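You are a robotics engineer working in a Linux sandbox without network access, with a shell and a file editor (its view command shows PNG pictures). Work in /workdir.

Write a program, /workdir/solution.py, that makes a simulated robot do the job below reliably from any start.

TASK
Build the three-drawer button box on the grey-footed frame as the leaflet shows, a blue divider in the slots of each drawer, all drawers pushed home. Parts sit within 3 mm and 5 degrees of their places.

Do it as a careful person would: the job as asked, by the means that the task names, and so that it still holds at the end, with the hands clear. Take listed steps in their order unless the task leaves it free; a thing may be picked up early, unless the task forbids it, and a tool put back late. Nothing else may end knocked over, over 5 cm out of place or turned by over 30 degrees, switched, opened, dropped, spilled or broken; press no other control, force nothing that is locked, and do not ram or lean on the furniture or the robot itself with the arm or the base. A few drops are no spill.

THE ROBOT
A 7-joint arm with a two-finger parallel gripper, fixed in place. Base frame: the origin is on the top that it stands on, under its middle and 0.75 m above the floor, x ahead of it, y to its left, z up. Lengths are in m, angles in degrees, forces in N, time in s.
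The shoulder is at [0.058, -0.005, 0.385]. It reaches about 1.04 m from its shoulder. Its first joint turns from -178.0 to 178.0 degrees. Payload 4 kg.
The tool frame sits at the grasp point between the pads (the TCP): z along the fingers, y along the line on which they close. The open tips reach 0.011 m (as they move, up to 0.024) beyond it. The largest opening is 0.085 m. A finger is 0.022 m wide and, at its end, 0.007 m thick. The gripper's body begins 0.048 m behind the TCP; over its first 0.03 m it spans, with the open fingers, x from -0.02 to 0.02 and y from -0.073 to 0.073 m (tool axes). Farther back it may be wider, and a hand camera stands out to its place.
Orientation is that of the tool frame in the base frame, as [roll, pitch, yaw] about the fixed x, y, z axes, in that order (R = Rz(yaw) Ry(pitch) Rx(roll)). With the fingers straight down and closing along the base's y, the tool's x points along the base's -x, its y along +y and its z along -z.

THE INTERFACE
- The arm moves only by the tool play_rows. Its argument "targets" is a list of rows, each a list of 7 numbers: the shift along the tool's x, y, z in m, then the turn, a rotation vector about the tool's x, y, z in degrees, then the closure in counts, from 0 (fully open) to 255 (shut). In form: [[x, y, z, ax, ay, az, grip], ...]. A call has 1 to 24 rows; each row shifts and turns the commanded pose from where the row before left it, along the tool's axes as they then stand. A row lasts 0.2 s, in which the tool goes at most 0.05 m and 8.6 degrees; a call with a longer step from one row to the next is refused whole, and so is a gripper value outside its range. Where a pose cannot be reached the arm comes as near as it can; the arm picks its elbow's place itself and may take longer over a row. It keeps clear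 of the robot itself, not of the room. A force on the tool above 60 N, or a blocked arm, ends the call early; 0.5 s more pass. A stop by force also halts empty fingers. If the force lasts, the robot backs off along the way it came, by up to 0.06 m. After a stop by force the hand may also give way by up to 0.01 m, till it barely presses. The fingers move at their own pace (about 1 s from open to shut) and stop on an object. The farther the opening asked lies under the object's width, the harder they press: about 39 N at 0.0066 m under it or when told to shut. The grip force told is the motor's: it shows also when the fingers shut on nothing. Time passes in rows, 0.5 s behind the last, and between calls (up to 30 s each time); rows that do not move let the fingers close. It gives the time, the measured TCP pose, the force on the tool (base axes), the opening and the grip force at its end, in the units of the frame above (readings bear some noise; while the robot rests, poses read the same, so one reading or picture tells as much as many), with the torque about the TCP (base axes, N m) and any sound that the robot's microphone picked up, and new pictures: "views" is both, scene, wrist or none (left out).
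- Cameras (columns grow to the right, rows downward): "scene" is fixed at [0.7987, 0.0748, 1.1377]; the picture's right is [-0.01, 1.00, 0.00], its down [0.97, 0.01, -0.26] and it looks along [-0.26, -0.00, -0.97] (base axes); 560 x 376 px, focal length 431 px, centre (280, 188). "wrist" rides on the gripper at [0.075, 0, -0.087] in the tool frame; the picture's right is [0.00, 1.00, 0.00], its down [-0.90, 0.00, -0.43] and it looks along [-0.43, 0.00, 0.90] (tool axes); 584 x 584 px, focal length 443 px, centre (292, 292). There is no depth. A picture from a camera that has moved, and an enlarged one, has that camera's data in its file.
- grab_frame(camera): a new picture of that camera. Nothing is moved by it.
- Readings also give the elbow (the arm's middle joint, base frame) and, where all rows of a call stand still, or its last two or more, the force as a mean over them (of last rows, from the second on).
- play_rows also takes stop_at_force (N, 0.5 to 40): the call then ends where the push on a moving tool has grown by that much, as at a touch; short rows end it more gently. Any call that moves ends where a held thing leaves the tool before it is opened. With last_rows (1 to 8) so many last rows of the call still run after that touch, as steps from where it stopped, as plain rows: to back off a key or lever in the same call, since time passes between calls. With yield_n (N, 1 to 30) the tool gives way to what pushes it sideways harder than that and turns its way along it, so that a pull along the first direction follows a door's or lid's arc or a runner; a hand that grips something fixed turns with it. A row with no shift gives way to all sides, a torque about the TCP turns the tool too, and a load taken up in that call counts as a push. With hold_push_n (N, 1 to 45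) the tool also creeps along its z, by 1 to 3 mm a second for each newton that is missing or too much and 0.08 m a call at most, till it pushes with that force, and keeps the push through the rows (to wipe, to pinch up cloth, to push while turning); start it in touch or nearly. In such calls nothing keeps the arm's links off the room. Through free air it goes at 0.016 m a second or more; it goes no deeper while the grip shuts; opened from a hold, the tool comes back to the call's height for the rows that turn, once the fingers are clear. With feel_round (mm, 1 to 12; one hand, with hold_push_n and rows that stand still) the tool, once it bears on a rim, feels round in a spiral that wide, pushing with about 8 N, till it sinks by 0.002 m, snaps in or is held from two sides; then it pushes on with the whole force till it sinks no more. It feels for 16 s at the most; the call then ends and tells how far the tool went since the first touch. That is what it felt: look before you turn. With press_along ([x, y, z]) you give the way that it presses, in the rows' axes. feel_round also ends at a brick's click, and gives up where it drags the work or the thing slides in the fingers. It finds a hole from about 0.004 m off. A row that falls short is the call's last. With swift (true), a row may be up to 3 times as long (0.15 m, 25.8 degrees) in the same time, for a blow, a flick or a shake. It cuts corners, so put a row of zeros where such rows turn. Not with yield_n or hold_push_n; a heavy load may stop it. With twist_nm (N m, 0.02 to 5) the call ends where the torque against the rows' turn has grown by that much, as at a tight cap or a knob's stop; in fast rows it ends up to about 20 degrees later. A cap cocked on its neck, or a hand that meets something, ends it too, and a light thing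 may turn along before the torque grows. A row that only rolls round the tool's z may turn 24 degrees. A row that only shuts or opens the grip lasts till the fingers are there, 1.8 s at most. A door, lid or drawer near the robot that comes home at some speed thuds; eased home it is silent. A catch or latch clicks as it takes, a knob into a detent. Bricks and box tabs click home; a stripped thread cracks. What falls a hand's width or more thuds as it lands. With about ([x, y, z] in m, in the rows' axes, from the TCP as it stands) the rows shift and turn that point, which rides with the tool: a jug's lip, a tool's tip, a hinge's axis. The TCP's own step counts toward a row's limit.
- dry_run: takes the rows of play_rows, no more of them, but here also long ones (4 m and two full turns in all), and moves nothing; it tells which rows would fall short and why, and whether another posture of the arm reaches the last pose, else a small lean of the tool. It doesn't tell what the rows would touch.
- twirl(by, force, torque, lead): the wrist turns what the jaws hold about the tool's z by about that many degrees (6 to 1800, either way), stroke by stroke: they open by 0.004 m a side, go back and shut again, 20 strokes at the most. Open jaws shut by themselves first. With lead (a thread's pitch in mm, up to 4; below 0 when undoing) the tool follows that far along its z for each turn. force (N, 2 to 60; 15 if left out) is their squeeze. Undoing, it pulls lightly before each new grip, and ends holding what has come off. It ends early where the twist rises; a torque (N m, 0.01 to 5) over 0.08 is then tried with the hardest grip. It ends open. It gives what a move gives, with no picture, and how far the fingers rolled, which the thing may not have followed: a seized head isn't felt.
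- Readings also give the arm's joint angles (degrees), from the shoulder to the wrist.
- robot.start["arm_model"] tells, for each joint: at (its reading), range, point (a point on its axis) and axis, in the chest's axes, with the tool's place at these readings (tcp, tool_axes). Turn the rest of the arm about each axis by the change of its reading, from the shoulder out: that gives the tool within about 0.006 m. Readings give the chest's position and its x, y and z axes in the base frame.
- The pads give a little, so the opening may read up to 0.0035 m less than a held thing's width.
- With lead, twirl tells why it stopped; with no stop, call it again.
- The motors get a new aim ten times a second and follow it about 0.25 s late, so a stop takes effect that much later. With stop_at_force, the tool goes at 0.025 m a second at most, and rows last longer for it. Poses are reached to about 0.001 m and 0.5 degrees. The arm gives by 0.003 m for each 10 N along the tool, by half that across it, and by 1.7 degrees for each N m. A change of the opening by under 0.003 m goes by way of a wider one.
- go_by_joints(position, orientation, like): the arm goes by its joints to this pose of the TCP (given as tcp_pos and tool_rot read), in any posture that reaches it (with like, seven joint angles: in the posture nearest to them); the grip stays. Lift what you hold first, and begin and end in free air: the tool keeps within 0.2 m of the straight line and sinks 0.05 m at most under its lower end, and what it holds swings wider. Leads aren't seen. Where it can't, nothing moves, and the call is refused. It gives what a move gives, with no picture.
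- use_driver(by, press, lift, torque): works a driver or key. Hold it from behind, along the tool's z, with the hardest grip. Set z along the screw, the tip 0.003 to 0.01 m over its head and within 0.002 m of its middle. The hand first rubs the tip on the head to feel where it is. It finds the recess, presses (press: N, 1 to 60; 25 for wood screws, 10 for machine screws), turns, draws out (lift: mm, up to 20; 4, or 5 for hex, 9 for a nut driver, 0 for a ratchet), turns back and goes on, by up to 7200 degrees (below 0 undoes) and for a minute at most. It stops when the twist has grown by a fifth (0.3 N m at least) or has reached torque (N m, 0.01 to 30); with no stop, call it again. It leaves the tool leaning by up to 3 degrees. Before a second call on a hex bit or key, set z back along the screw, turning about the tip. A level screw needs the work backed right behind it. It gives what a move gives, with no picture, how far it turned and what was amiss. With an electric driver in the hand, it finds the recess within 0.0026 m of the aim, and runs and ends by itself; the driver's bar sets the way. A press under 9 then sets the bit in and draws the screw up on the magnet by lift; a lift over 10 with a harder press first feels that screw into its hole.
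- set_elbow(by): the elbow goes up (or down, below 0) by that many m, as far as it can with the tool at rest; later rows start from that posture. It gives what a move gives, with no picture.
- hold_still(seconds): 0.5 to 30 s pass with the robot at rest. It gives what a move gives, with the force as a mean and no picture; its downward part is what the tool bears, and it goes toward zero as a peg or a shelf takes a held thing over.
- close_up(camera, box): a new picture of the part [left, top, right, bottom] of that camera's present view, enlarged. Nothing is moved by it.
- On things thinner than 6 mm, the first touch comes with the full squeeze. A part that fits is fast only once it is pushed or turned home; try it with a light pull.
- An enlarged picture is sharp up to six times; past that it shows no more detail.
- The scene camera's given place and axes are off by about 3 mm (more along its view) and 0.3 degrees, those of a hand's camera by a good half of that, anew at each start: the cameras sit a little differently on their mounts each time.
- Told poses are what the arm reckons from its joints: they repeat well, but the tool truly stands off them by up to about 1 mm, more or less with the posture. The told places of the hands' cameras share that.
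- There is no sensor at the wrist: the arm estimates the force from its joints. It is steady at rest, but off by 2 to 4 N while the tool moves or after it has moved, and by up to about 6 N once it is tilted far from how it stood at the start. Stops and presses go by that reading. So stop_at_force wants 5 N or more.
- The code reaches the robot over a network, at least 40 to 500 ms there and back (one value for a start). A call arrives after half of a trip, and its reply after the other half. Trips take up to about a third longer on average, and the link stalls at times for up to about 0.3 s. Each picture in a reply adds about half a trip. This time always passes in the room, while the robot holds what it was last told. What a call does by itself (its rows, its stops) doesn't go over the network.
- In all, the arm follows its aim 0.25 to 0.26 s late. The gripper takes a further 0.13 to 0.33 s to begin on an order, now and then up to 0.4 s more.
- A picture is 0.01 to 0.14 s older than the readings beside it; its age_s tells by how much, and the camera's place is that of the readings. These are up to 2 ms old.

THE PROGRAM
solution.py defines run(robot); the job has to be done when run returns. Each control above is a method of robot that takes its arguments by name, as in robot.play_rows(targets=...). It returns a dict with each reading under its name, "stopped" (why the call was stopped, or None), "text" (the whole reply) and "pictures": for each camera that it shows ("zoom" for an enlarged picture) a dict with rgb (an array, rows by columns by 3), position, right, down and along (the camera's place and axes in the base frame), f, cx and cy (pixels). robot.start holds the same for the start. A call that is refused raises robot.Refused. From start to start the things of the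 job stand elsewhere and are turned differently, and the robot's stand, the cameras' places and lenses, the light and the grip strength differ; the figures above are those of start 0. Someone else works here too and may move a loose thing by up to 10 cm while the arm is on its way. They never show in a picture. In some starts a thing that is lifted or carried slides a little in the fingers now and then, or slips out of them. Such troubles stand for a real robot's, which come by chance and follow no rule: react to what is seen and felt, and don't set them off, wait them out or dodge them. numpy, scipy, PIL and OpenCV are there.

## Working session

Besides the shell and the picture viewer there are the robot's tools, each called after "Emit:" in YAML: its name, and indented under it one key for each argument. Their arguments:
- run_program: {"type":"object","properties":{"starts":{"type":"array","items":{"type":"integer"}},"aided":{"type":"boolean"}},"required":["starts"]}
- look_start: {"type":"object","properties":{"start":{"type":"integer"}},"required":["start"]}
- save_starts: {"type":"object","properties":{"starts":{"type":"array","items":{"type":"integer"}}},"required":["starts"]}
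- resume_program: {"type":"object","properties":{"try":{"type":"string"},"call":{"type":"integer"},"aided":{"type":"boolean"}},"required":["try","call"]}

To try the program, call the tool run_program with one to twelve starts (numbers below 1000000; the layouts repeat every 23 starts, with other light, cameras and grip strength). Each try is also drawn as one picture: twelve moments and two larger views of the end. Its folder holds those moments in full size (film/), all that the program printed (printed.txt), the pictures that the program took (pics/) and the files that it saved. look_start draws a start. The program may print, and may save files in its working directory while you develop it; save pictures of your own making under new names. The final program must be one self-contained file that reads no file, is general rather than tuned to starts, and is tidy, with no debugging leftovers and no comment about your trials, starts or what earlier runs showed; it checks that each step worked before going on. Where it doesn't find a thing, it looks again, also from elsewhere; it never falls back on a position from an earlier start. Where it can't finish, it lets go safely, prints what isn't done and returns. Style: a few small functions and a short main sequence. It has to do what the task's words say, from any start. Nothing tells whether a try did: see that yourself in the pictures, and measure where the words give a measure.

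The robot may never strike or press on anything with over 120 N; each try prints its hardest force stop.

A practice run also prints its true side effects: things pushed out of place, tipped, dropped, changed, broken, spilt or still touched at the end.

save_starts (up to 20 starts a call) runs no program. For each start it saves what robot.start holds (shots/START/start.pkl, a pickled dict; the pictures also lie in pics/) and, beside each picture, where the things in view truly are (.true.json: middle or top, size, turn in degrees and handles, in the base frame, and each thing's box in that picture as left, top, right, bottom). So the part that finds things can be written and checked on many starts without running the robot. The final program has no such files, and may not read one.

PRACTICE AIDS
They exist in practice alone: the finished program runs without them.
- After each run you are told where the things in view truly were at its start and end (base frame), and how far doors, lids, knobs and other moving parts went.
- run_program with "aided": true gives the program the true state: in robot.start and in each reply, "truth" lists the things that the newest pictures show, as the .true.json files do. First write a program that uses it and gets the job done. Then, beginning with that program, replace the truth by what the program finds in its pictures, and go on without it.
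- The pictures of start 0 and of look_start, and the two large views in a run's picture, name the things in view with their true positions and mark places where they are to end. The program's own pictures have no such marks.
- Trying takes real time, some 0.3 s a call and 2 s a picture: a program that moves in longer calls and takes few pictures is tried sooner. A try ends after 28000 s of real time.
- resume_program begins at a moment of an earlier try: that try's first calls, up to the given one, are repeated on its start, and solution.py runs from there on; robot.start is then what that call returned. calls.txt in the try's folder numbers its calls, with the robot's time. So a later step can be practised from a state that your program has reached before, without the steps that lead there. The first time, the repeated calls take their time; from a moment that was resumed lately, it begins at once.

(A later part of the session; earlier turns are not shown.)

View /tmp/m116.png

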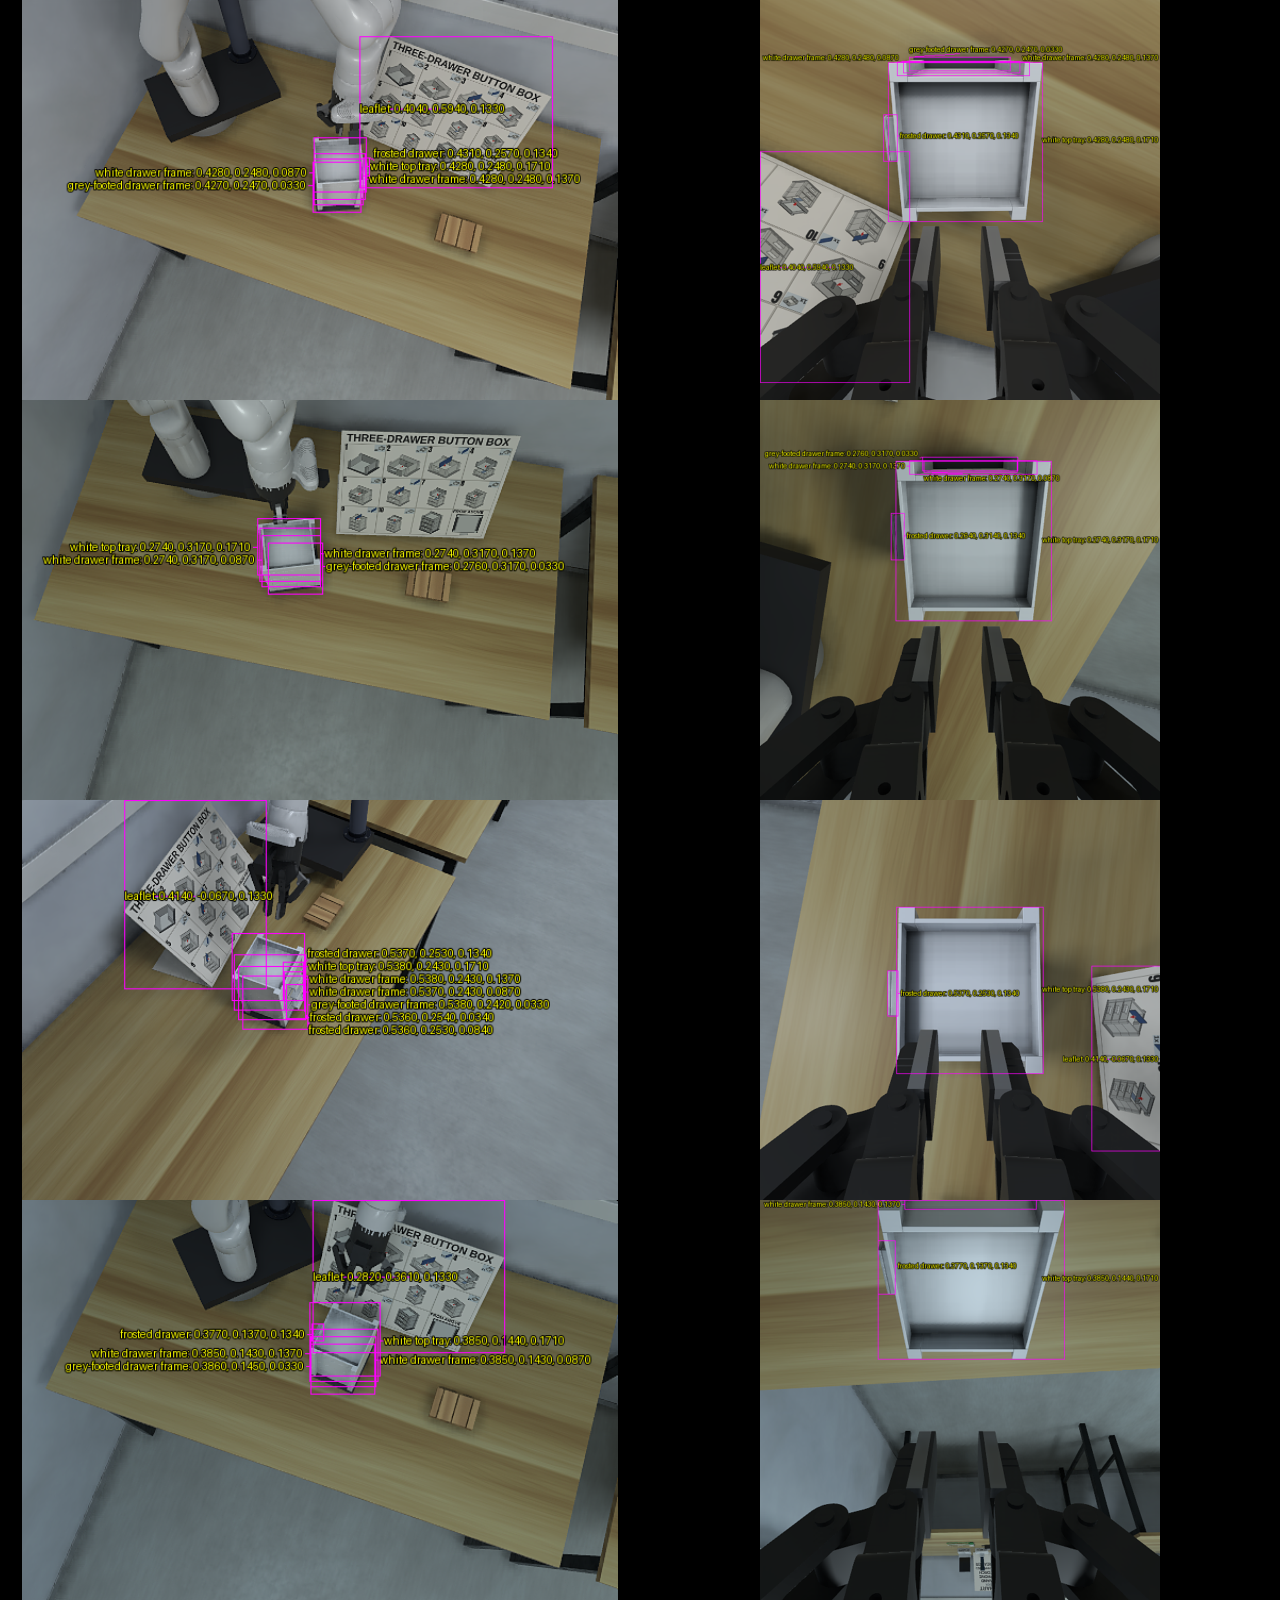

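```bash
cd /workdir && awk '/attempt 7 divider/{f=1} f' runs/022_start3/printed.txt | head -90 | cut -c1-250; grep -n "Step 3" -B8 -A12 runs/022_start3/printed.txt | cut -c1-220 | head -50
```

```text
[ 454.5 c217] attempt 7 divider
[ 454.5 c217] fetch divider [734.4 517.7   6. ] yaw 44.63 tilt 0.00,0.00 at [ 0.  0. 53.] down [ 0.3  0.3 -0.9] roll 28 w 3 cost 23.1 joints [ 20.7  33.1 -21.3 102.   15.6  47.7 108.9]
[ 462.7 c220]    v54 sight divider share 0.97 n 157 d [-0.4  1.9 -1.5] [-0.07, 0.19, 0.45] [732.8 518.7   4.5] yaw 45.07 tilt -0.19,-0.07
[ 462.7 c220]    fetch error divider 2.6 [-0.4  1.9 -1.5] [-0.1  0.2  0.4]
[ 468.8 c223]    ease 36 left [0.  0.  0.4] [ 0.1 -0.3 -0.1] F [1.0, 0.0, -1.8]
[ 472.0 c225] insert divider pull 0 misses 0 w 5.3 joints [ 32.   79.6 -14.5  35.6  12.2  39.3  96.1]
[ 481.4 c229]    v55 in_hand divider share 0.87 n 178 d [-0.6  0.2 -4.1] [0.59, -4.13, 0.06] SLID [172.5 534.5   nan]
[ 481.4 c229]    v55 sight frame share 0.97 n 210 d [0.4 0.2 0.3] [-0.01, -0.06, 0.02] [427.  248.3 107.5] yaw 158.29 tilt 0.25,0.22
[ 481.4 c229]    v55 refresh drawer share 0.88 n 336 d [-1.  -0.2  0. ] [0.02, -0.02, 0.04] [428.4 249.  111.5] yaw 158.34 tilt 0.27,0.24
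[ 486.3 c232]    v56 in_hand divider share 0.88 n 184 d [-0.  0. -0.] [0.02, -0.0, -0.02]  [172.5 534.5 181. ]
[ 486.3 c232]    v56 refresh drawer share 0.91 n 233 d [ 0.   0.3 -0.1] [0.0, -0.02, -0.15] [428.3 248.8 111.4] yaw 158.19 tilt 0.29,0.24
[ 494.8 c236]    STOP stopped in row 14: the force on the tool changed by as much  [0.8, 1.5, -0.9] [0.4299, 0.2506, 0.197] [32.9, 31.4, 1.3, 108.0, -5.8, 36.5, 40.8]
[ 494.8 c236]    ease 46 left [ -1.3  -1.4 -35. ] [-0.  -0.8 -0.1] F [0.8, 1.5, -0.9]
[ 495.9 c237]    v57 in_hand divider share 0.89 n 211 d [ 3.9 -0.1 -0.4] [0.25, -1.72, -0.39] SLID [172.5 532.5 181. ]
[ 495.9 c237]    insert error divider 35.9 [ 0.2  4.  34.9] [-0.8  0.2  0.4]
Step 8: the divider did not go home
[ 495.9 c237] recover put_back False w 3.2
[ 498.2 c238] attempt 7 divider
[ 498.2 c238] insert divider pull 0 misses 1 w 2.7 joints [ 33.1  27.5   1.5 106.1  -5.1  42.2  40. ]
[ 502.8 c241]    v58 in_hand divider share 0.88 n 214 d [-0.  0.  0.] [-0.02, 0.0, 0.04]  [172.5 530.5 261. ]
[ 502.8 c241]    v58 sight frame share 0.52 n 122 d [ 6.3  3.1 -0.2] [-0.01, 0.04, 2.63] [420.  247.8 107.3] yaw 160.92 tilt 0.22,0.20
Step 8: the drawer is not where it was
[ 502.8 c241] recover put_back False w 3.2
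[ 504.6 c242] attempt 7 divider
[ 504.6 c242] survey {7: 1}
[ 509.4 c245]    TEXT ['heard: thud']
[ 509.4 c246]    v60 identify 7 share 0.81 surplus 215 blue 0.05 n 644 [427.  248.    7.7] yaw 158.36 tilt -0.09,0.22
[ 509.4 c246] insert divider pull 0 misses 1 w 2.7 joints [27.9 13.8 -1.6 98.2 -6.9 59.2 41.8]
[ 518.9 c249]    v61 in_hand divider share 0.80 n 183 d [-9.4 -0.4 -6.4] [-1.36, 13.59, -0.19] SLID [172.5 530.5 229. ]
[ 518.9 c249]    v61 sight frame share 0.97 n 150 d [-0.  -0.8 -0.6] [-0.23, -0.07, -0.09] [427.3 248.7 107.4] yaw 158.27 tilt 0.07,-0.23
[ 518.9 c249]    v61 refresh drawer share 0.93 n 282 d [-0.4  0.  -0. ] [0.08, -0.03, 0.03] [428.  249.4 111.3] yaw 158.30 tilt 0.10,-0.15
[ 523.9 c252]    v62 in_hand divider share 0.81 n 181 d [-0. -0. -0.] [-0.08, -0.0, 0.08]  [172.5 530.5 282. ]
[ 523.9 c252]    v62 refresh drawer share 0.79 n 279 d [ 0.1  0.2 -0.2] [0.07, 0.03, 0.04] [427.9 249.3 111.2] yaw 158.33 tilt 0.08,-0.08
[ 530.9 c256]    STOP stopped in row 6: the force on the tool changed by as much a [0.3, -1.7, 4.3] [0.4303, 0.2539, 0.1939] [37.4, 35.3, 3.5, 100.4, -1.3, 47.0, 34.5]
[ 530.9 c256]    ease 47 left [ -0.4  -0.3 -40.4] [ 0.1 -4.5  0.1] F [0.3, -1.7, 4.3]
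[ 532.0 c257]    v63 in_hand divider share 0.83 n 178 d [-0.4 -0.1 -6.3] [0.03, 4.65, -0.04] SLID [172.5 533.5 251. ]
[ 532.0 c257]    insert error divider 54.3 [ 0.4  6.2 45.2] [9.4 0.2 0. ]
Step 8: the divider did not go home
[ 532.0 c257] recover put_back False w 2.7
[ 534.2 c258] attempt 7 divider
[ 534.2 c258] insert divider pull 0 misses 2 w 2.7 joints [36.6 32.1  3.  98.7 -1.5 51.7 34.9]
[ 539.0 c261]    v64 in_hand divider share 0.80 n 177 d [-0.  0.  0.] [0.03, 0.0, -0.04]  [172.5 533.5 260. ]
[ 539.0 c261]    v64 sight frame share 0.97 n 205 d [ 0.3  0.8 -0.1] [0.2, -0.09, -0.05] [426.7 248.1 107.3] yaw 158.22 tilt 0.16,-0.03
[ 539.0 c261]    v64 refresh drawer share 0.86 n 320 d [ 0.6 -0.4 -0.2] [0.06, 0.02, 0.42] [426.6 249.6 111.1] yaw 158.64 tilt 0.14,0.03
[ 543.8 c264]    v65 in_hand divider share 0.81 n 176 d [-0.  0. -0.] [0.01, -0.0, -0.02]  [172.5 534.5 213. ]
[ 543.8 c264]    v65 refresh drawer share 0.85 n 286 d [-0.2 -0.3  0.1] [0.02, 0.02, 0.08] [426.9 249.8 111.2] yaw 158.72 tilt 0.12,0.05
[ 551.6 c268]    STOP stopped in row 10: the force on the tool changed by as much  [1.9, -0.4, 2.5] [0.4286, 0.2532, 0.1887] [38.8, 37.7, 3.7, 97.2, 1.0, 51.4, 31.7]
[ 551.6 c268]    ease 47 left [ -0.7   0.4 -41.4] [-0.  -5.2 -0. ] F [1.9, -0.4, 2.5]
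[ 552.7 c269]    v66 in_hand divider share 0.83 n 184 d [1.6 0.  7.4] [-0.11, -11.01, 0.17] SLID [172.5 542.5 207. ]
[ 552.7 c269]    insert error divider 39.0 [-0.2 -3.5 33.4] [-5.8 -0.1 -0.1]
Step 8: the divider did not go home
[ 552.7 c269] recover put_back True w 2.7
[ 554.9 c270] set_down w 2.7
[ 572.2 c274]    STOP stopped in row 8: the force on the tool changed by as much a [1.3, -0.2, 0.5] [0.5716, 0.1432, 0.0667] [15.3, 55.0, -1.3, 87.6, 3.4, 38.1, 70.8]
[ 572.2 c274]    ease 237 left [  0.7  -0.1 -26.1] [ 0.3  0.2 -0.1] F [1.3, -0.2, 0.5]
[ 572.2 c274] let_go [572. 140.   0.] yaw 0.00 tilt 0.00,0.00 joints [15.3 55.  -1.3 87.6  3.4 38.1 70.8] ideal [16.7 55.3  0.  86.9  0.  38.5 72.8]
[ 573.7 c275] attempt 7 divider
[ 573.7 c275] fetch divider [572. 140.   0.] yaw 0.00 tilt 0.00,0.00 at [ 0.  0. 41.] down [ 0. -0. -1.] roll 0 w 3 cost 1.2 joints [15.8 55.1 -1.  87.4  3.5 38.7 70.4]
[ 579.7 c278]    v67 sight divider share 0.93 n 218 d [-2.5  5.  -0.4] [-0.01, 0.34, 0.23] [569.5 145.   -0.4] yaw 0.23 tilt -0.34,-0.01
[ 579.7 c278]    fetch error divider 5.7 [-2.5  5.  -0.4] [-0.   0.3  0.2]
[ 586.2 c281]    ease 35 left [ 0.3 -0.3  0. ] [-0.4  0.3 -0. ] F [0.2, -1.8, 0.1]
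[ 589.4 c283] insert divider pull 0 misses 3 w 2.7 joints [14.3 55.6 -2.5 88.   3.5 37.2 71.7]
[ 595.9 c286]    v68 in_hand divider share 0.99 n 128 d [ 0. -0.  0.] [-0.34, 0.0, -0.11]  [162.5 539.5 192. ]
[ 595.9 c286]    v68 sight frame share 0.95 n 190 d [-0.1  0.2  0.2] [0.09, -0.09, 0.13] [426.8 247.9 107.4] yaw 158.35 tilt 0.25,0.05
[ 595.9 c286]    v68 refresh drawer share 0.87 n 307 d [-0. -1. -0.] [-0.02, -0.01, 0.47] [427.5 249.7 111.4] yaw 158.82 tilt 0.26,0.03
[ 600.8 c289]    v69 in_hand divider share 0.98 n 129 d [0. 0. 0.] [0.0, 0.0, -0.02]  [163.5 539.5 192. ]
[ 600.8 c289]    v69 refresh drawer share 0.89 n 247 d [ 0.   0.3 -0.1] [0.03, 0.0, -0.01] [427.4 249.4 111.3] yaw 158.81 tilt 0.26,0.06
[ 612.6 c294]    ease 47 left [-0.2 -0.2 -1.5] [-0.2 -0.2 -0.1] F [-0.2, 1.1, 6.2]
[ 613.7 c295]    v70 in_hand divider share 0.94 n 97 d [ 0. -0.  0.] [0.08, 0.0, 0.07]  [190.5 540.5 199. ]
[ 613.7 c295]    insert error divider 1.1 [ 0.5 -0.3  0.5] [ 0.2  0.2 -0.2]
[ 613.7 c295] let_go [427.8 248.9 114.7] yaw -21.44 tilt -0.43,0.09 joints [ 34.9  37.9   2.  105.2  -2.8  37.5  37.4] ideal [ 34.1  38.4   0.  104.3   0.   37.9  34.4]
[ 621.4 c299]    v71 sight divider share 0.96 n 128 d [-1.1 -0.3 -0.7] [-0.05, 0.28, 0.13] [426.6 249.1 114.1] yaw -21.31 tilt -0.71,0.04
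[ 621.4 c299]    v71 refresh drawer share 0.92 n 302 d [-0.1  0.1  0.3] [0.01, -0.05, -0.16] [427.4 249.3 111.5] yaw 158.65 tilt 0.30,0.07
[ 621.4 c299]    check error divider 0.4 [-0.2 -0.3 -0. ] [0.  0.  0.1]
[ 621.4 c299] attempt 8 tray
[ 621.4 c299] fetch tray [ 288.6 -168.1   -2.3] yaw 96.82 tilt -0.10,0.40 at [  0.  -58.5  32. ] down [-0. -0. -1.] roll 0 w 3 cost 1.8 joints [25.3 35.2  1.6 86.3 -1.6 59.1 45.5]
[ 630.5 c302]    elbow [0.5, 19.3, 28.5, 131.7, -16.2, 32.4, -20.9]
[ 635.4 c305]    v72 sight tray share 0.94 n 300 d [ 2.2 -1.5  1.8] [-0.11, -0.14, 0.11] [ 289.8 -165.7   -0.5] yaw 96.93 tilt 0.04,0.29
[ 635.4 c305]    fetch error tray 3.4 [ 2.2 -1.5  1.8] [-0.1 -0.1  0.1]
[ 640.6 c307]    ease 36 left [0.2 0.2 0.2] [ 0.1 -0.   0.4] F [0.0, 0.3, 1.3]
[ 643.2 c309]    v73 fetch tray share 0.99 n 138 d [-0.  0. -0.] [0.98, -0.0, 0.02] [ 290.3 -166.2   -1.2] yaw 97.28 tilt -0.06,-0.58
[ 643.2 c309]    v73 fetch tray share 1.00 n 138 d [-0.  0. -0.] [0.12, -0.21, -0.03] [ 290.3 -166.1   -1.3] yaw 97.31 tilt 0.15,-0.69
[ 645.2 c310] insert tray pull 0 misses 0 w 2.7 joints [-24.   46.6   6.7 129.1 -44.4   6.6 -10. ]
[ 653.0 c313]    v74 in_hand tray share 0.97 n 138 d [0. 0. 0.] [-0.13, 0.0, 0.01]  
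[ 653.0 c313]    v74 sight frame share 0.86 n 138 d [-0.  -0.5 -0.1] [0.04, 0.0, -0.07] [427.  248.3 107.3] yaw 158.28 tilt 0.25,0.09
[ 657.9 c316]    v75 in_hand tray share 0.99 n 138 d [-0. -0. -0.] [0.08, 0.0, -0.01]  
[ 657.9 c316]    v75 refresh frame share 0.46 n 61 d [0.7 0.3 0. ] [0.0, 0.02, 0.24] [426.2 248.3 107.3] yaw 158.52 tilt 0.23,0.09
[ 665.0 c320]    ease 14 left [ 0.   0.1 -0.9] [ 0.1 -0.1  0. ] F [-0.4, 1.1, 3.5]
[ 666.1 c321]    v76 in_hand tray share 0.87 n 135 d [-0. -0. -0.] [-0.15, 0.0, 0.1]  
[ 666.1 c321]    insert error tray 0.6 [-0.1  0.2  0.2] [0.2 0.1 0. ]
55-[ 143.6 c65] attempt 2 frame
56-[ 143.6 c65] fetch frame [483.5  14.8  -1.4] yaw 16.35 tilt -0.01,-0.15 at [-58.   0.  40.] down [ 0. -0. -1.] roll 0 w 3 cost 1.1 joints [24.9 46.7  0.6 92.2 -1.3 42.  45.1]
57-[ 151.8 c68]    elbow [21.6, 41.1, 18.7, 110.0, -22.7, 32.2, -24.4]
58-[ 155.6 c70]    elbow [15.3, 40.4, 20.2, 112.9, -26.2, 31.2, -50.3]
59-[ 158.2 c72]    v21 sight frame share 0.95 n 331 d [0.3 2.  0.8] [0.15, 0.25, -0.16] [483.2  16.8  -0.6] yaw 16.19 tilt -0.26,0.01
60-[ 158.2 c72]    fetch error frame 2.5 [0.3 2.  0.8] [ 0.2  0.3 -0.2]
61-[ 162.5 c74]    STOP stopped in row 5: the force on the tool changed by as much a [3.0, -0.6, 3.8] [0.4284, 0.0003, 0.0741] [9.4, 44.2, 12.7, 122.3, -30.9, 16.5, -44.2]
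62-[ 162.5 c74]    ease 47 left [ -0.7   0.3 -34.5] [-0.2 -0.4 -0.1] F [3.0, -0.6, 3.8]
63:Step 3: the fingers met something on the way to the frame
64-[ 162.5 c74] recover put_back False w 18.0
65-[ 164.0 c75] attempt 2 frame
66-[ 164.0 c75] fetch frame [483.2  16.8  -0.6] yaw 16.19 tilt -0.26,0.01 at [-58.   0.  40.] down [-0. -0. -1.] roll 0 w 3 cost 1.1 joints [ 10.5  42.4  14.3 122.4 -30.2  18.4 -44.9]
67-[ 168.9 c78]    v22 sight frame share 0.17 n 278 d [25.5 13.9 -0.1] [-0.03, 0.01, 10.96] [503.9  37.2  -0.9] yaw 27.15 tilt -0.26,0.02
68-[ 168.9 c78]    v22 fallen frame share 0.21 surplus -36 blue 0.00 mid [511.5  51.7  29.7] low -32.4 up [0.24, 0.32, 0.92]
69:Step 3: the frame is not where it was
70-[ 168.9 c78] recover put_back False w 18.0
71-[ 170.8 c79] attempt 2 frame
72-[ 170.8 c79] survey {'frame': 1}
73-[ 175.7 c83]    v24 identify frame share 0.91 surplus 178 blue 0.00 n 387 [428.3 -55.5  -0.5] yaw 18.01 tilt 0.02,0.06
74-[ 175.7 c83]    v24 identify frame share 0.91 surplus 178 blue 0.00 n 387 [428.3 -55.5  -0.5] yaw 18.01 tilt 0.02,0.06
75-[ 175.7 c83] fetch frame [428.3 -55.5   0. ] yaw 18.01 tilt 0.00,0.00 at [58.  0. 40.] down [-0. -0. -1.] roll 0 w 3 cost 1.1 joints [ 23.7  25.7  30.2 105.1 -15.5  53.7 -60.6]
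76-[ 185.0 c86]    v25 sight frame share 0.96 n 337 d [ 0.   0.  -0.5] [0.06, 0.28, 0.06] [428.3 -55.5  -0.5] yaw 18.07 tilt -0.28,0.06
77-[ 185.0 c86]    fetch error frame 1.0 [ 0.   0.  -0.5] [0.1 0.3 0.1]
78-[ 190.7 c88]    ease 47 left [-0.4  0.1 -0.7] [-0.2  0.   0. ] F [0.5, 0.6, 3.0]
79-[ 193.3 c90]    v26 fetch frame share 0.92 n 130 d [0. 0. 0.] [0.06, 0.0, -0.07] [428.6 -55.1  -0.5] yaw 17.77 tilt -0.04,0.06
80-[ 193.3 c90]    v26 fetch frame share 0.90 n 130 d [ 0.1  0.  -0. ] [-0.07, -0.02, 0.03] [428.6 -55.2  -0.4] yaw 17.74 tilt -0.11,0.08
81-[ 195.2 c91] insert frame pull 0 misses 0 w 4.1 joints [  5.3  49.   15.3 111.4 -30.2  23.5 -39.3]
```

```bash
cd /workdir && sed -n 12,60p runs/022_start9/printed.txt | cut -c1-220; grep -h "error divider\|in_hand divider" runs/022_start{13,8,9}/printed.txt | cut -c1-160
```

```text
[   7.3 c8]    v6 identify frame share 0.98 surplus 227 blue 0.00 n 451 [453.6 221.4   4.9] yaw 100.38 tilt -0.13,0.13
[   7.3 c9]    v7 identify drawer share 0.96 surplus 223 blue 0.00 n 470 [398.1 759.    4.4] yaw -9.36 tilt -0.34,0.32
[   7.3 c10]    v8 identify drawer share 0.95 surplus 230 blue 0.00 n 494 [444.9 529.9   4.4] yaw -18.44 tilt -0.43,0.11
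[   7.3 c11]    v9 identify divider share 0.86 surplus -16 blue 0.00 n 217 [-70.7 210.5   5.9] yaw 92.40 tilt -0.05,-0.01
[   7.3 c12]    v10 identify divider share 0.76 surplus 68 blue 0.32 n 217 [253.7 743.    6.4] yaw 89.86 tilt 0.10,-0.01
[   7.3 c12]    v10 identify divider share 0.78 surplus 73 blue 0.38 n 217 [253.4 662.7   6.3] yaw 89.86 tilt 0.19,0.02
[   7.3 c12]    v10 identify divider share 0.77 surplus 70 blue 0.33 n 217 [253.5 702.9   6.3] yaw -90.10 tilt -0.12,-0.03
[   7.3 c12] fetch drawer [444.9 529.9   0. ] yaw -18.44 tilt -0.00,0.00 at [ 37.  -56.5  44. ] down [ 0.  0. -1.] roll 0 w 3 cost 2.4 joints [ 40.3 -11.3   1.7 113.6  -0.4  52.8   1.2]
[  33.6 c17]    v11 sight drawer share 0.90 n 471 d [-0.2 -6.9  0.1] [-0.05, -0.18, -0.02] [442.5 523.4   0.1] yaw -18.45 tilt 0.18,-0.05
[  33.6 c17]    fetch error drawer 7.0 [-0.2 -6.9  0.1] [-0.1 -0.2 -0. ]
[  39.5 c20]    ease 24 left [-0.6 -0.5  0.5] [-0.   0.1  0.2] F [-0.3, 0.1, 0.2]
[  42.0 c22]    v12 fetch drawer share 0.97 n 137 d [ 0.   0.1 -0. ] [-0.06, 0.0, 0.01] [442.6 523.9   0. ] yaw -18.31 tilt 0.18,-0.04
[  42.0 c22]    v12 fetch drawer share 0.92 n 163 d [ 0.4 -0.  -0.3] [0.15, -0.27, 0.07] [442.5 523.9   0. ] yaw -18.38 tilt 0.45,-0.19
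[  43.5 c23] insert drawer pull 30 misses 0 w 2.7 joints [ 44.7  62.7  -8.8  68.8  10.9  49.4 105.8]
[  46.1 c24]    STOP stopped in row 8: the held thing left the tool; the commande [-0.1, 0.9, 0.6] [0.3921, 0.4112, 0.1359] [45.8, 47.7, -7.0, 88.1, 4.8, 44.6, 86.8]
Step 1: stopped in row 8: the held thing left the tool; the commanded pose is now the measured one
[  46.1 c24] recover put_back False w 0.0
[  48.3 c26] attempt 0 drawer
[  48.3 c26] survey {'drawer': 1}
[  52.4 c30]    v14 identify drawer share 0.84 surplus 179 blue 0.00 n 479 [487.  497.3  -0.6] yaw -1.70 tilt 0.25,-0.07
[  52.4 c30] fetch drawer [487.  497.3   0. ] yaw -1.70 tilt -0.00,0.00 at [ 37.  -56.5  44. ] down [ 0.  0. -1.] roll 0 w 3 cost 2.8 joints [44.3 36.7 -9.6 80.1  4.5 63.7 87.2]
[  61.5 c33]    v15 sight drawer share 0.15 n 297 d [14.2 12.4 -0. ] [0.0, 0.04, 12.51] [501.5 509.2  -0. ] yaw 10.81 tilt -0.04,0.00
[  61.5 c33]    v15 fallen drawer share 0.13 surplus -51 blue 0.00 mid [519.6 494.4 -11.7] low -47.2 up [0.0, -0.21, 0.98]
Step 1: the drawer is not where it was
[  61.5 c33] recover put_back False w 18.0
[  63.0 c34] attempt 0 drawer
[  63.0 c34] survey {'drawer': 1}
[  67.1 c38]    v17 identify drawer share 0.88 surplus 190 blue 0.00 n 492 [435.1 564.    0.3] yaw -2.22 tilt 0.26,0.20
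[  67.1 c38] fetch drawer [435.1 564.    0. ] yaw -2.22 tilt -0.00,0.00 at [ 37.  -56.5  44. ] down [ 0.  0. -1.] roll 0 w 3 cost 2.4 joints [ 43.   55.6 -17.1  50.3  14.1  75.8 122. ]
[  75.2 c41]    v18 sight drawer share 0.89 n 374 d [-0.4  0.1  0.3] [-0.06, -0.13, -0.06] [434.8 564.1   0.3] yaw -2.28 tilt 0.13,-0.06
[  75.2 c41]    fetch error drawer 0.8 [-0.4  0.1  0.3] [-0.1 -0.1 -0.1]
[  79.9 c43]    ease 36 left [0.1 0.1 0. ] [-0.2  0.2 -0. ] F [-0.7, 0.3, 0.5]
[  82.1 c45]    v19 fetch drawer share 0.88 n 138 d [0.  0.1 0. ] [0.01, -0.0, -0.02] [434.8 564.    0.3] yaw -2.28 tilt 0.23,-0.21
[  82.1 c45]    v19 fetch drawer share 0.93 n 137 d [ 0.7 -0.  -0.3] [-0.13, -0.21, -0.0] [434.3 564.1   0.6] yaw -2.28 tilt 0.44,-0.08
[  83.7 c46] insert drawer pull 30 misses 0 w 2.7 joints [ 45.7  68.5 -13.8  55.4  15.9  57.8 118.1]
[  90.8 c50]    v20 in_hand drawer share 0.83 n 133 d [0.6 0.  1.8] [-0.43, -2.21, 0.15] SLID 
[  90.8 c50]    v20 sight base share 0.86 n 150 d [ 5.6 -4.9  0.1] [-0.17, 0.02, -0.2] [271.9 315.9   8.1] yaw -72.13 tilt -0.02,-0.17
[  95.4 c53]    v21 in_hand drawer share 0.80 n 133 d [-0. -0. -0.] [-0.07, -0.0, 0.0]  
[ 109.4 c58]    ease 61 left [-0.2  0.8 -0.8] [0.2 0.2 0.3] F [0.7, 0.3, 0.0]
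[ 110.3 c59]    v22 in_hand drawer share 0.83 n 133 d [-0.  -0.1 -0. ] [-0.16, -0.0, -0.11]  
[ 110.3 c59]    insert error drawer 1.5 [0.5 0.6 0.2] [ 0.3 -0.2  0.4]
[ 110.3 c59] let_go [271.7 315.3  12.3] yaw -71.71 tilt 0.15,0.18 joints [ 52.6  45.3  -2.8 133.1  -6.    0.8  59.8] ideal [ 55.2  45.3   0.  132.2   0.    1.7  53.2]
[ 116.2 c63]    v23 sight drawer share 0.89 n 473 d [ 0.5 -0.5 -0.6] [-0.19, -0.08, 0.12] [271.4 314.7  11.7] yaw -71.59 tilt 0.23,-0.01
[ 116.2 c63]    v23 refresh frame share 0.89 n 100 d [-6.4  3.3 -0.4] [0.06, 0.21, 0.32] [451.5 214.5  -0.4] yaw 100.69 tilt -0.21,0.06
[ 116.2 c63]    v23 refresh base share 0.96 n 204 d [ 0.7  0.1 -0.1] [0.0, -0.03, 0.49] [272.2 315.3   8. ] yaw -71.64 tilt 0.01,-0.17
[ 116.2 c63]    check error drawer 0.5 [ 0.2 -0.1 -0.3] [ 0.  -0.1  0. ]
[ 116.2 c63] attempt 1 divider
[ 116.2 c63] fetch divider [253.4 662.7   6. ] yaw 89.86 tilt 0.00,0.00 at [ 0.  0. 41.] down [ 0.  0. -1.] roll 0 w 3 cost 3.5 joints [ 50.9  30.    1.4 124.   -6.6  25.5  64.6]
[ 125.0 c67]    v24 sight divider share 0.90 n 174 d [-8.2  1.2 -0.6] [-0.06, -0.01, 0.08] [252.2 654.4   5.4] yaw 89.94 tilt 0.01,-0.06
[ 147.9 c59]    fetch error divider 2.9 [-0.3 -2.9  0.2] [-0.1  0.   0.1]
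[ 162.6 c67]    v19 in_hand divider share 0.92 n 154 d [-0.  0. -0.] [0.34, -0.0, 0.01]  [165.5 550.5 196. ]
[ 166.3 c70]    v20 in_hand divider share 0.89 n 158 d [-0. -0. -0.] [-0.15, -0.0, -0.0]  [165.5 550.5 196. ]
[ 177.3 c76]    v21 in_hand divider share 0.89 n 156 d [-0. -0. -0.] [-0.38, -0.0, 0.02]  [197.5 551.5   nan]
[ 177.3 c76]    insert error divider 1.3 [ 0.4  1.2 -0.1] [ 0.3 -0.4 -0.1]
[ 183.0 c80]    check error divider 0.4 [ 0.1  0.1 -0.1] [0.  0.  0.2]
[ 288.7 c142]    fetch error divider 2.7 [-0.3 -2.7 -0.2] [-0.1  0.1  0.1]
[ 303.3 c150]    v36 in_hand divider share 0.81 n 154 d [0.2 0.  2.2] [0.4, -0.37, -0.02] SLID [165.5 544.5 194. ]
[ 307.1 c153]    v37 in_hand divider share 0.87 n 158 d [-0. -0. -0.] [-0.21, -0.0, 0.01]  [165.5 544.5 194. ]
[ 318.0 c159]    v38 in_hand divider share 0.86 n 112 d [ 0. -0.  0.] [0.13, 0.0, 0.07]  [195.5 545.5   nan]
[ 318.0 c159]    insert error divider 1.2 [-0.5  1.   0.2] [-0.1  0.2 -0.1]
[ 324.1 c163]    check error divider 0.7 [-0.4 -0.3 -0.1] [0.  0.1 0.2]
[ 495.9 c251]    fetch error divider 2.5 [ 0.7  2.2 -0.3] [-0.2  0.1  0. ]
[ 511.3 c259]    v57 in_hand divider share 0.91 n 142 d [ 0.  -0.1 -1.7] [0.34, -0.45, 0.08] SLID [155.5 507.5 235. ]
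[ 515.3 c262]    v58 in_hand divider share 0.88 n 142 d [-0.  0.  0.] [0.1, 0.0, -0.03]  [155.5 507.5 235. ]
[ 526.4 c268]    v59 in_hand divider share 0.85 n 101 d [ 0.  -0.1  0. ] [-0.04, -0.0, 0.06]  [237.5 505.5 246. ]
[ 526.4 c268]    insert error divider 1.5 [0.3 0.8 1. ] [ 0.   0.  -0.5]
[ 532.5 c272]    check error divider 0.8 [ 0.4  0.1 -0.1] [ 0.  -0.  -0.4]
[  85.3 c42]    fetch error divider 4.2 [-3.6  1.4 -0.5] [ 0.1  0.  -0.3]
[ 105.0 c52]    v17 in_hand divider share 0.95 n 141 d [ 0. -0.  0.] [-0.09, -0.0, 0.01]  [150.5 508.5 231. ]
[ 109.2 c55]    v18 in_hand divider share 0.97 n 142 d [-0. -0.  0.] [-0.02, -0.0, 0.01]  [150.5 507.5 231. ]
[ 120.8 c61]    v19 in_hand divider share 0.92 n 100 d [-0. -0.  0.] [-0.05, -0.0, 0.03]  [233.5 507.5 243. ]
[ 120.8 c61]    insert error divider 0.6 [ 0.2 -0.4 -0.3] [ 0.  -0.2 -0. ]
[ 127.3 c65]    check error divider 0.3 [ 0.   0.  -0.1] [-0.   0.1 -0.2]
[ 233.3 c121]    fetch error divider 4.4 [-3.6  1.4 -0.9] [ 0.2  0.1 -0.4]
[ 247.2 c128]    v34 in_hand divider share 0.96 n 141 d [-0. -0.  0.] [0.16, -0.0, -0.0]  [149.5 508.5 235. ]
[ 251.3 c131]    v35 in_hand divider share 0.94 n 141 d [-0.  0.  0.] [0.06, -0.0, -0.02]  [149.5 508.5 235. ]
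[ 262.9 c137]    v36 in_hand divider share 0.98 n 102 d [-0.  0. -0.] [-0.07, -0.0, 0.01]  [233.5 509.5 242. ]
[ 262.9 c137]    insert error divider 0.7 [-0.5  0.2  0. ] [-0.2  0.3 -0.1]
[ 268.8 c141]    check error divider 0.3 [-0.2 -0.  -0.1] [ 0.   0.1 -0. ]
[ 377.6 c199]    fetch error divider 4.1 [-3.4  1.6 -0.8] [ 0.1 -0.  -0.2]
[ 398.0 c209]    v51 in_hand divider share 0.98 n 144 d [-0.  -0.2  0. ] [-0.32, -0.0, 0.08]  [246.5   nan 255. ]
[ 402.2 c212]    v52 in_hand divider share 0.97 n 144 d [-0. -0.  0.] [-0.02, -0.0, 0.01]  [246.5   nan 270. ]
[ 413.6 c218]    v53 in_hand divider share 0.98 n 103 d [-0.  -0.2 -0. ] [-0.42, -0.0, 0.06]  [nan nan nan]
[ 413.6 c218]    insert error divider 1.2 [ 0.6 -0.8 -0.2] [ 0.1  0.2 -0.1]
[ 419.8 c222]    check error divider 0.6 [ 0.4 -0.5 -0.2] [-0.  -0.1 -0. ]
[ 125.0 c67]    fetch error divider 8.4 [-8.2  1.2 -0.6] [-0.1 -0.   0.1]
[ 144.3 c77]    v25 in_hand divider share 0.94 n 140 d [-0.   0.2  0. ] [-0.01, -0.0, 0.03]  [155.5 544.5 186. ]
[ 148.3 c80]    v26 in_hand divider share 0.93 n 144 d [-0.  0.  0.] [0.12, -0.0, 0.01]  [155.5 544.5 186. ]
[ 159.6 c86]    v27 in_hand divider share 0.83 n 105 d [-0.   0.1  0. ] [0.13, -0.0, -0.12]  [185.5 545.5 282. ]
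[ 159.6 c86]    insert error divider 1.3 [-0.4  1.1 -0.5] [0.1 0.2 0.1]
[ 165.3 c90]    check error divider 1.7 [-0.3  0.8 -1.3] [ 0.2  0.1 -0. ]
[ 290.8 c159]    fetch error divider 8.4 [ 8.3 -1.2 -0.7] [ 0.1 -0.2 -0. ]
[ 309.0 c168]    v42 in_hand divider share 0.85 n 137 d [-0.   0.3  0. ] [0.11, -0.0, -0.16]  [148.5 505.5 230. ]
[ 313.1 c171]    v43 in_hand divider share 0.85 n 142 d [-0.   0.1  0. ] [0.04, -0.0, 0.1]  [148.5 505.5 230. ]
[ 324.4 c177]    v44 in_hand divider share 0.83 n 150 d [ 1. -0.  2.] [0.27, 0.08, -0.09] SLID [218.5 492.5 264. ]
[ 324.4 c177]    insert error divider 1.7 [ 0.3 -1.3  0.6] [-0.5 -0.4  0.1]
[ 331.5 c181]    check error divider 0.9 [ 0.4 -0.7 -0.1] [-0.   0.   0.1]
[ 439.8 c241]    fetch error divider 8.3 [-8.2  0.9 -0.9] [-0.   0.  -0.1]
[ 459.8 c250]    v59 in_hand divider share 0.93 n 135 d [-0.   0.3  0. ] [-0.15, -0.0, -0.08]  [136.5 491.5 198. ]
[ 464.1 c253]    v60 in_hand divider share 0.92 n 133 d [-0. -0.  0.] [-0.14, -0.0, 0.06]  [135.5 490.5 246. ]
[ 475.4 c259]    v61 in_hand divider share 0.90 n 94 d [ 0. -0.  0.] [-0.05, -0.0, -0.07]  [207.5   nan 260. ]
[ 475.4 c259]    insert error divider 1.0 [-0.1  0.4 -0.7] [ 0.2 -0.   0.1]
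[ 481.6 c263]    check error divider 1.8 [ 0.4 -0.6 -1.3] [ 0.3  0.  -0.2]
```

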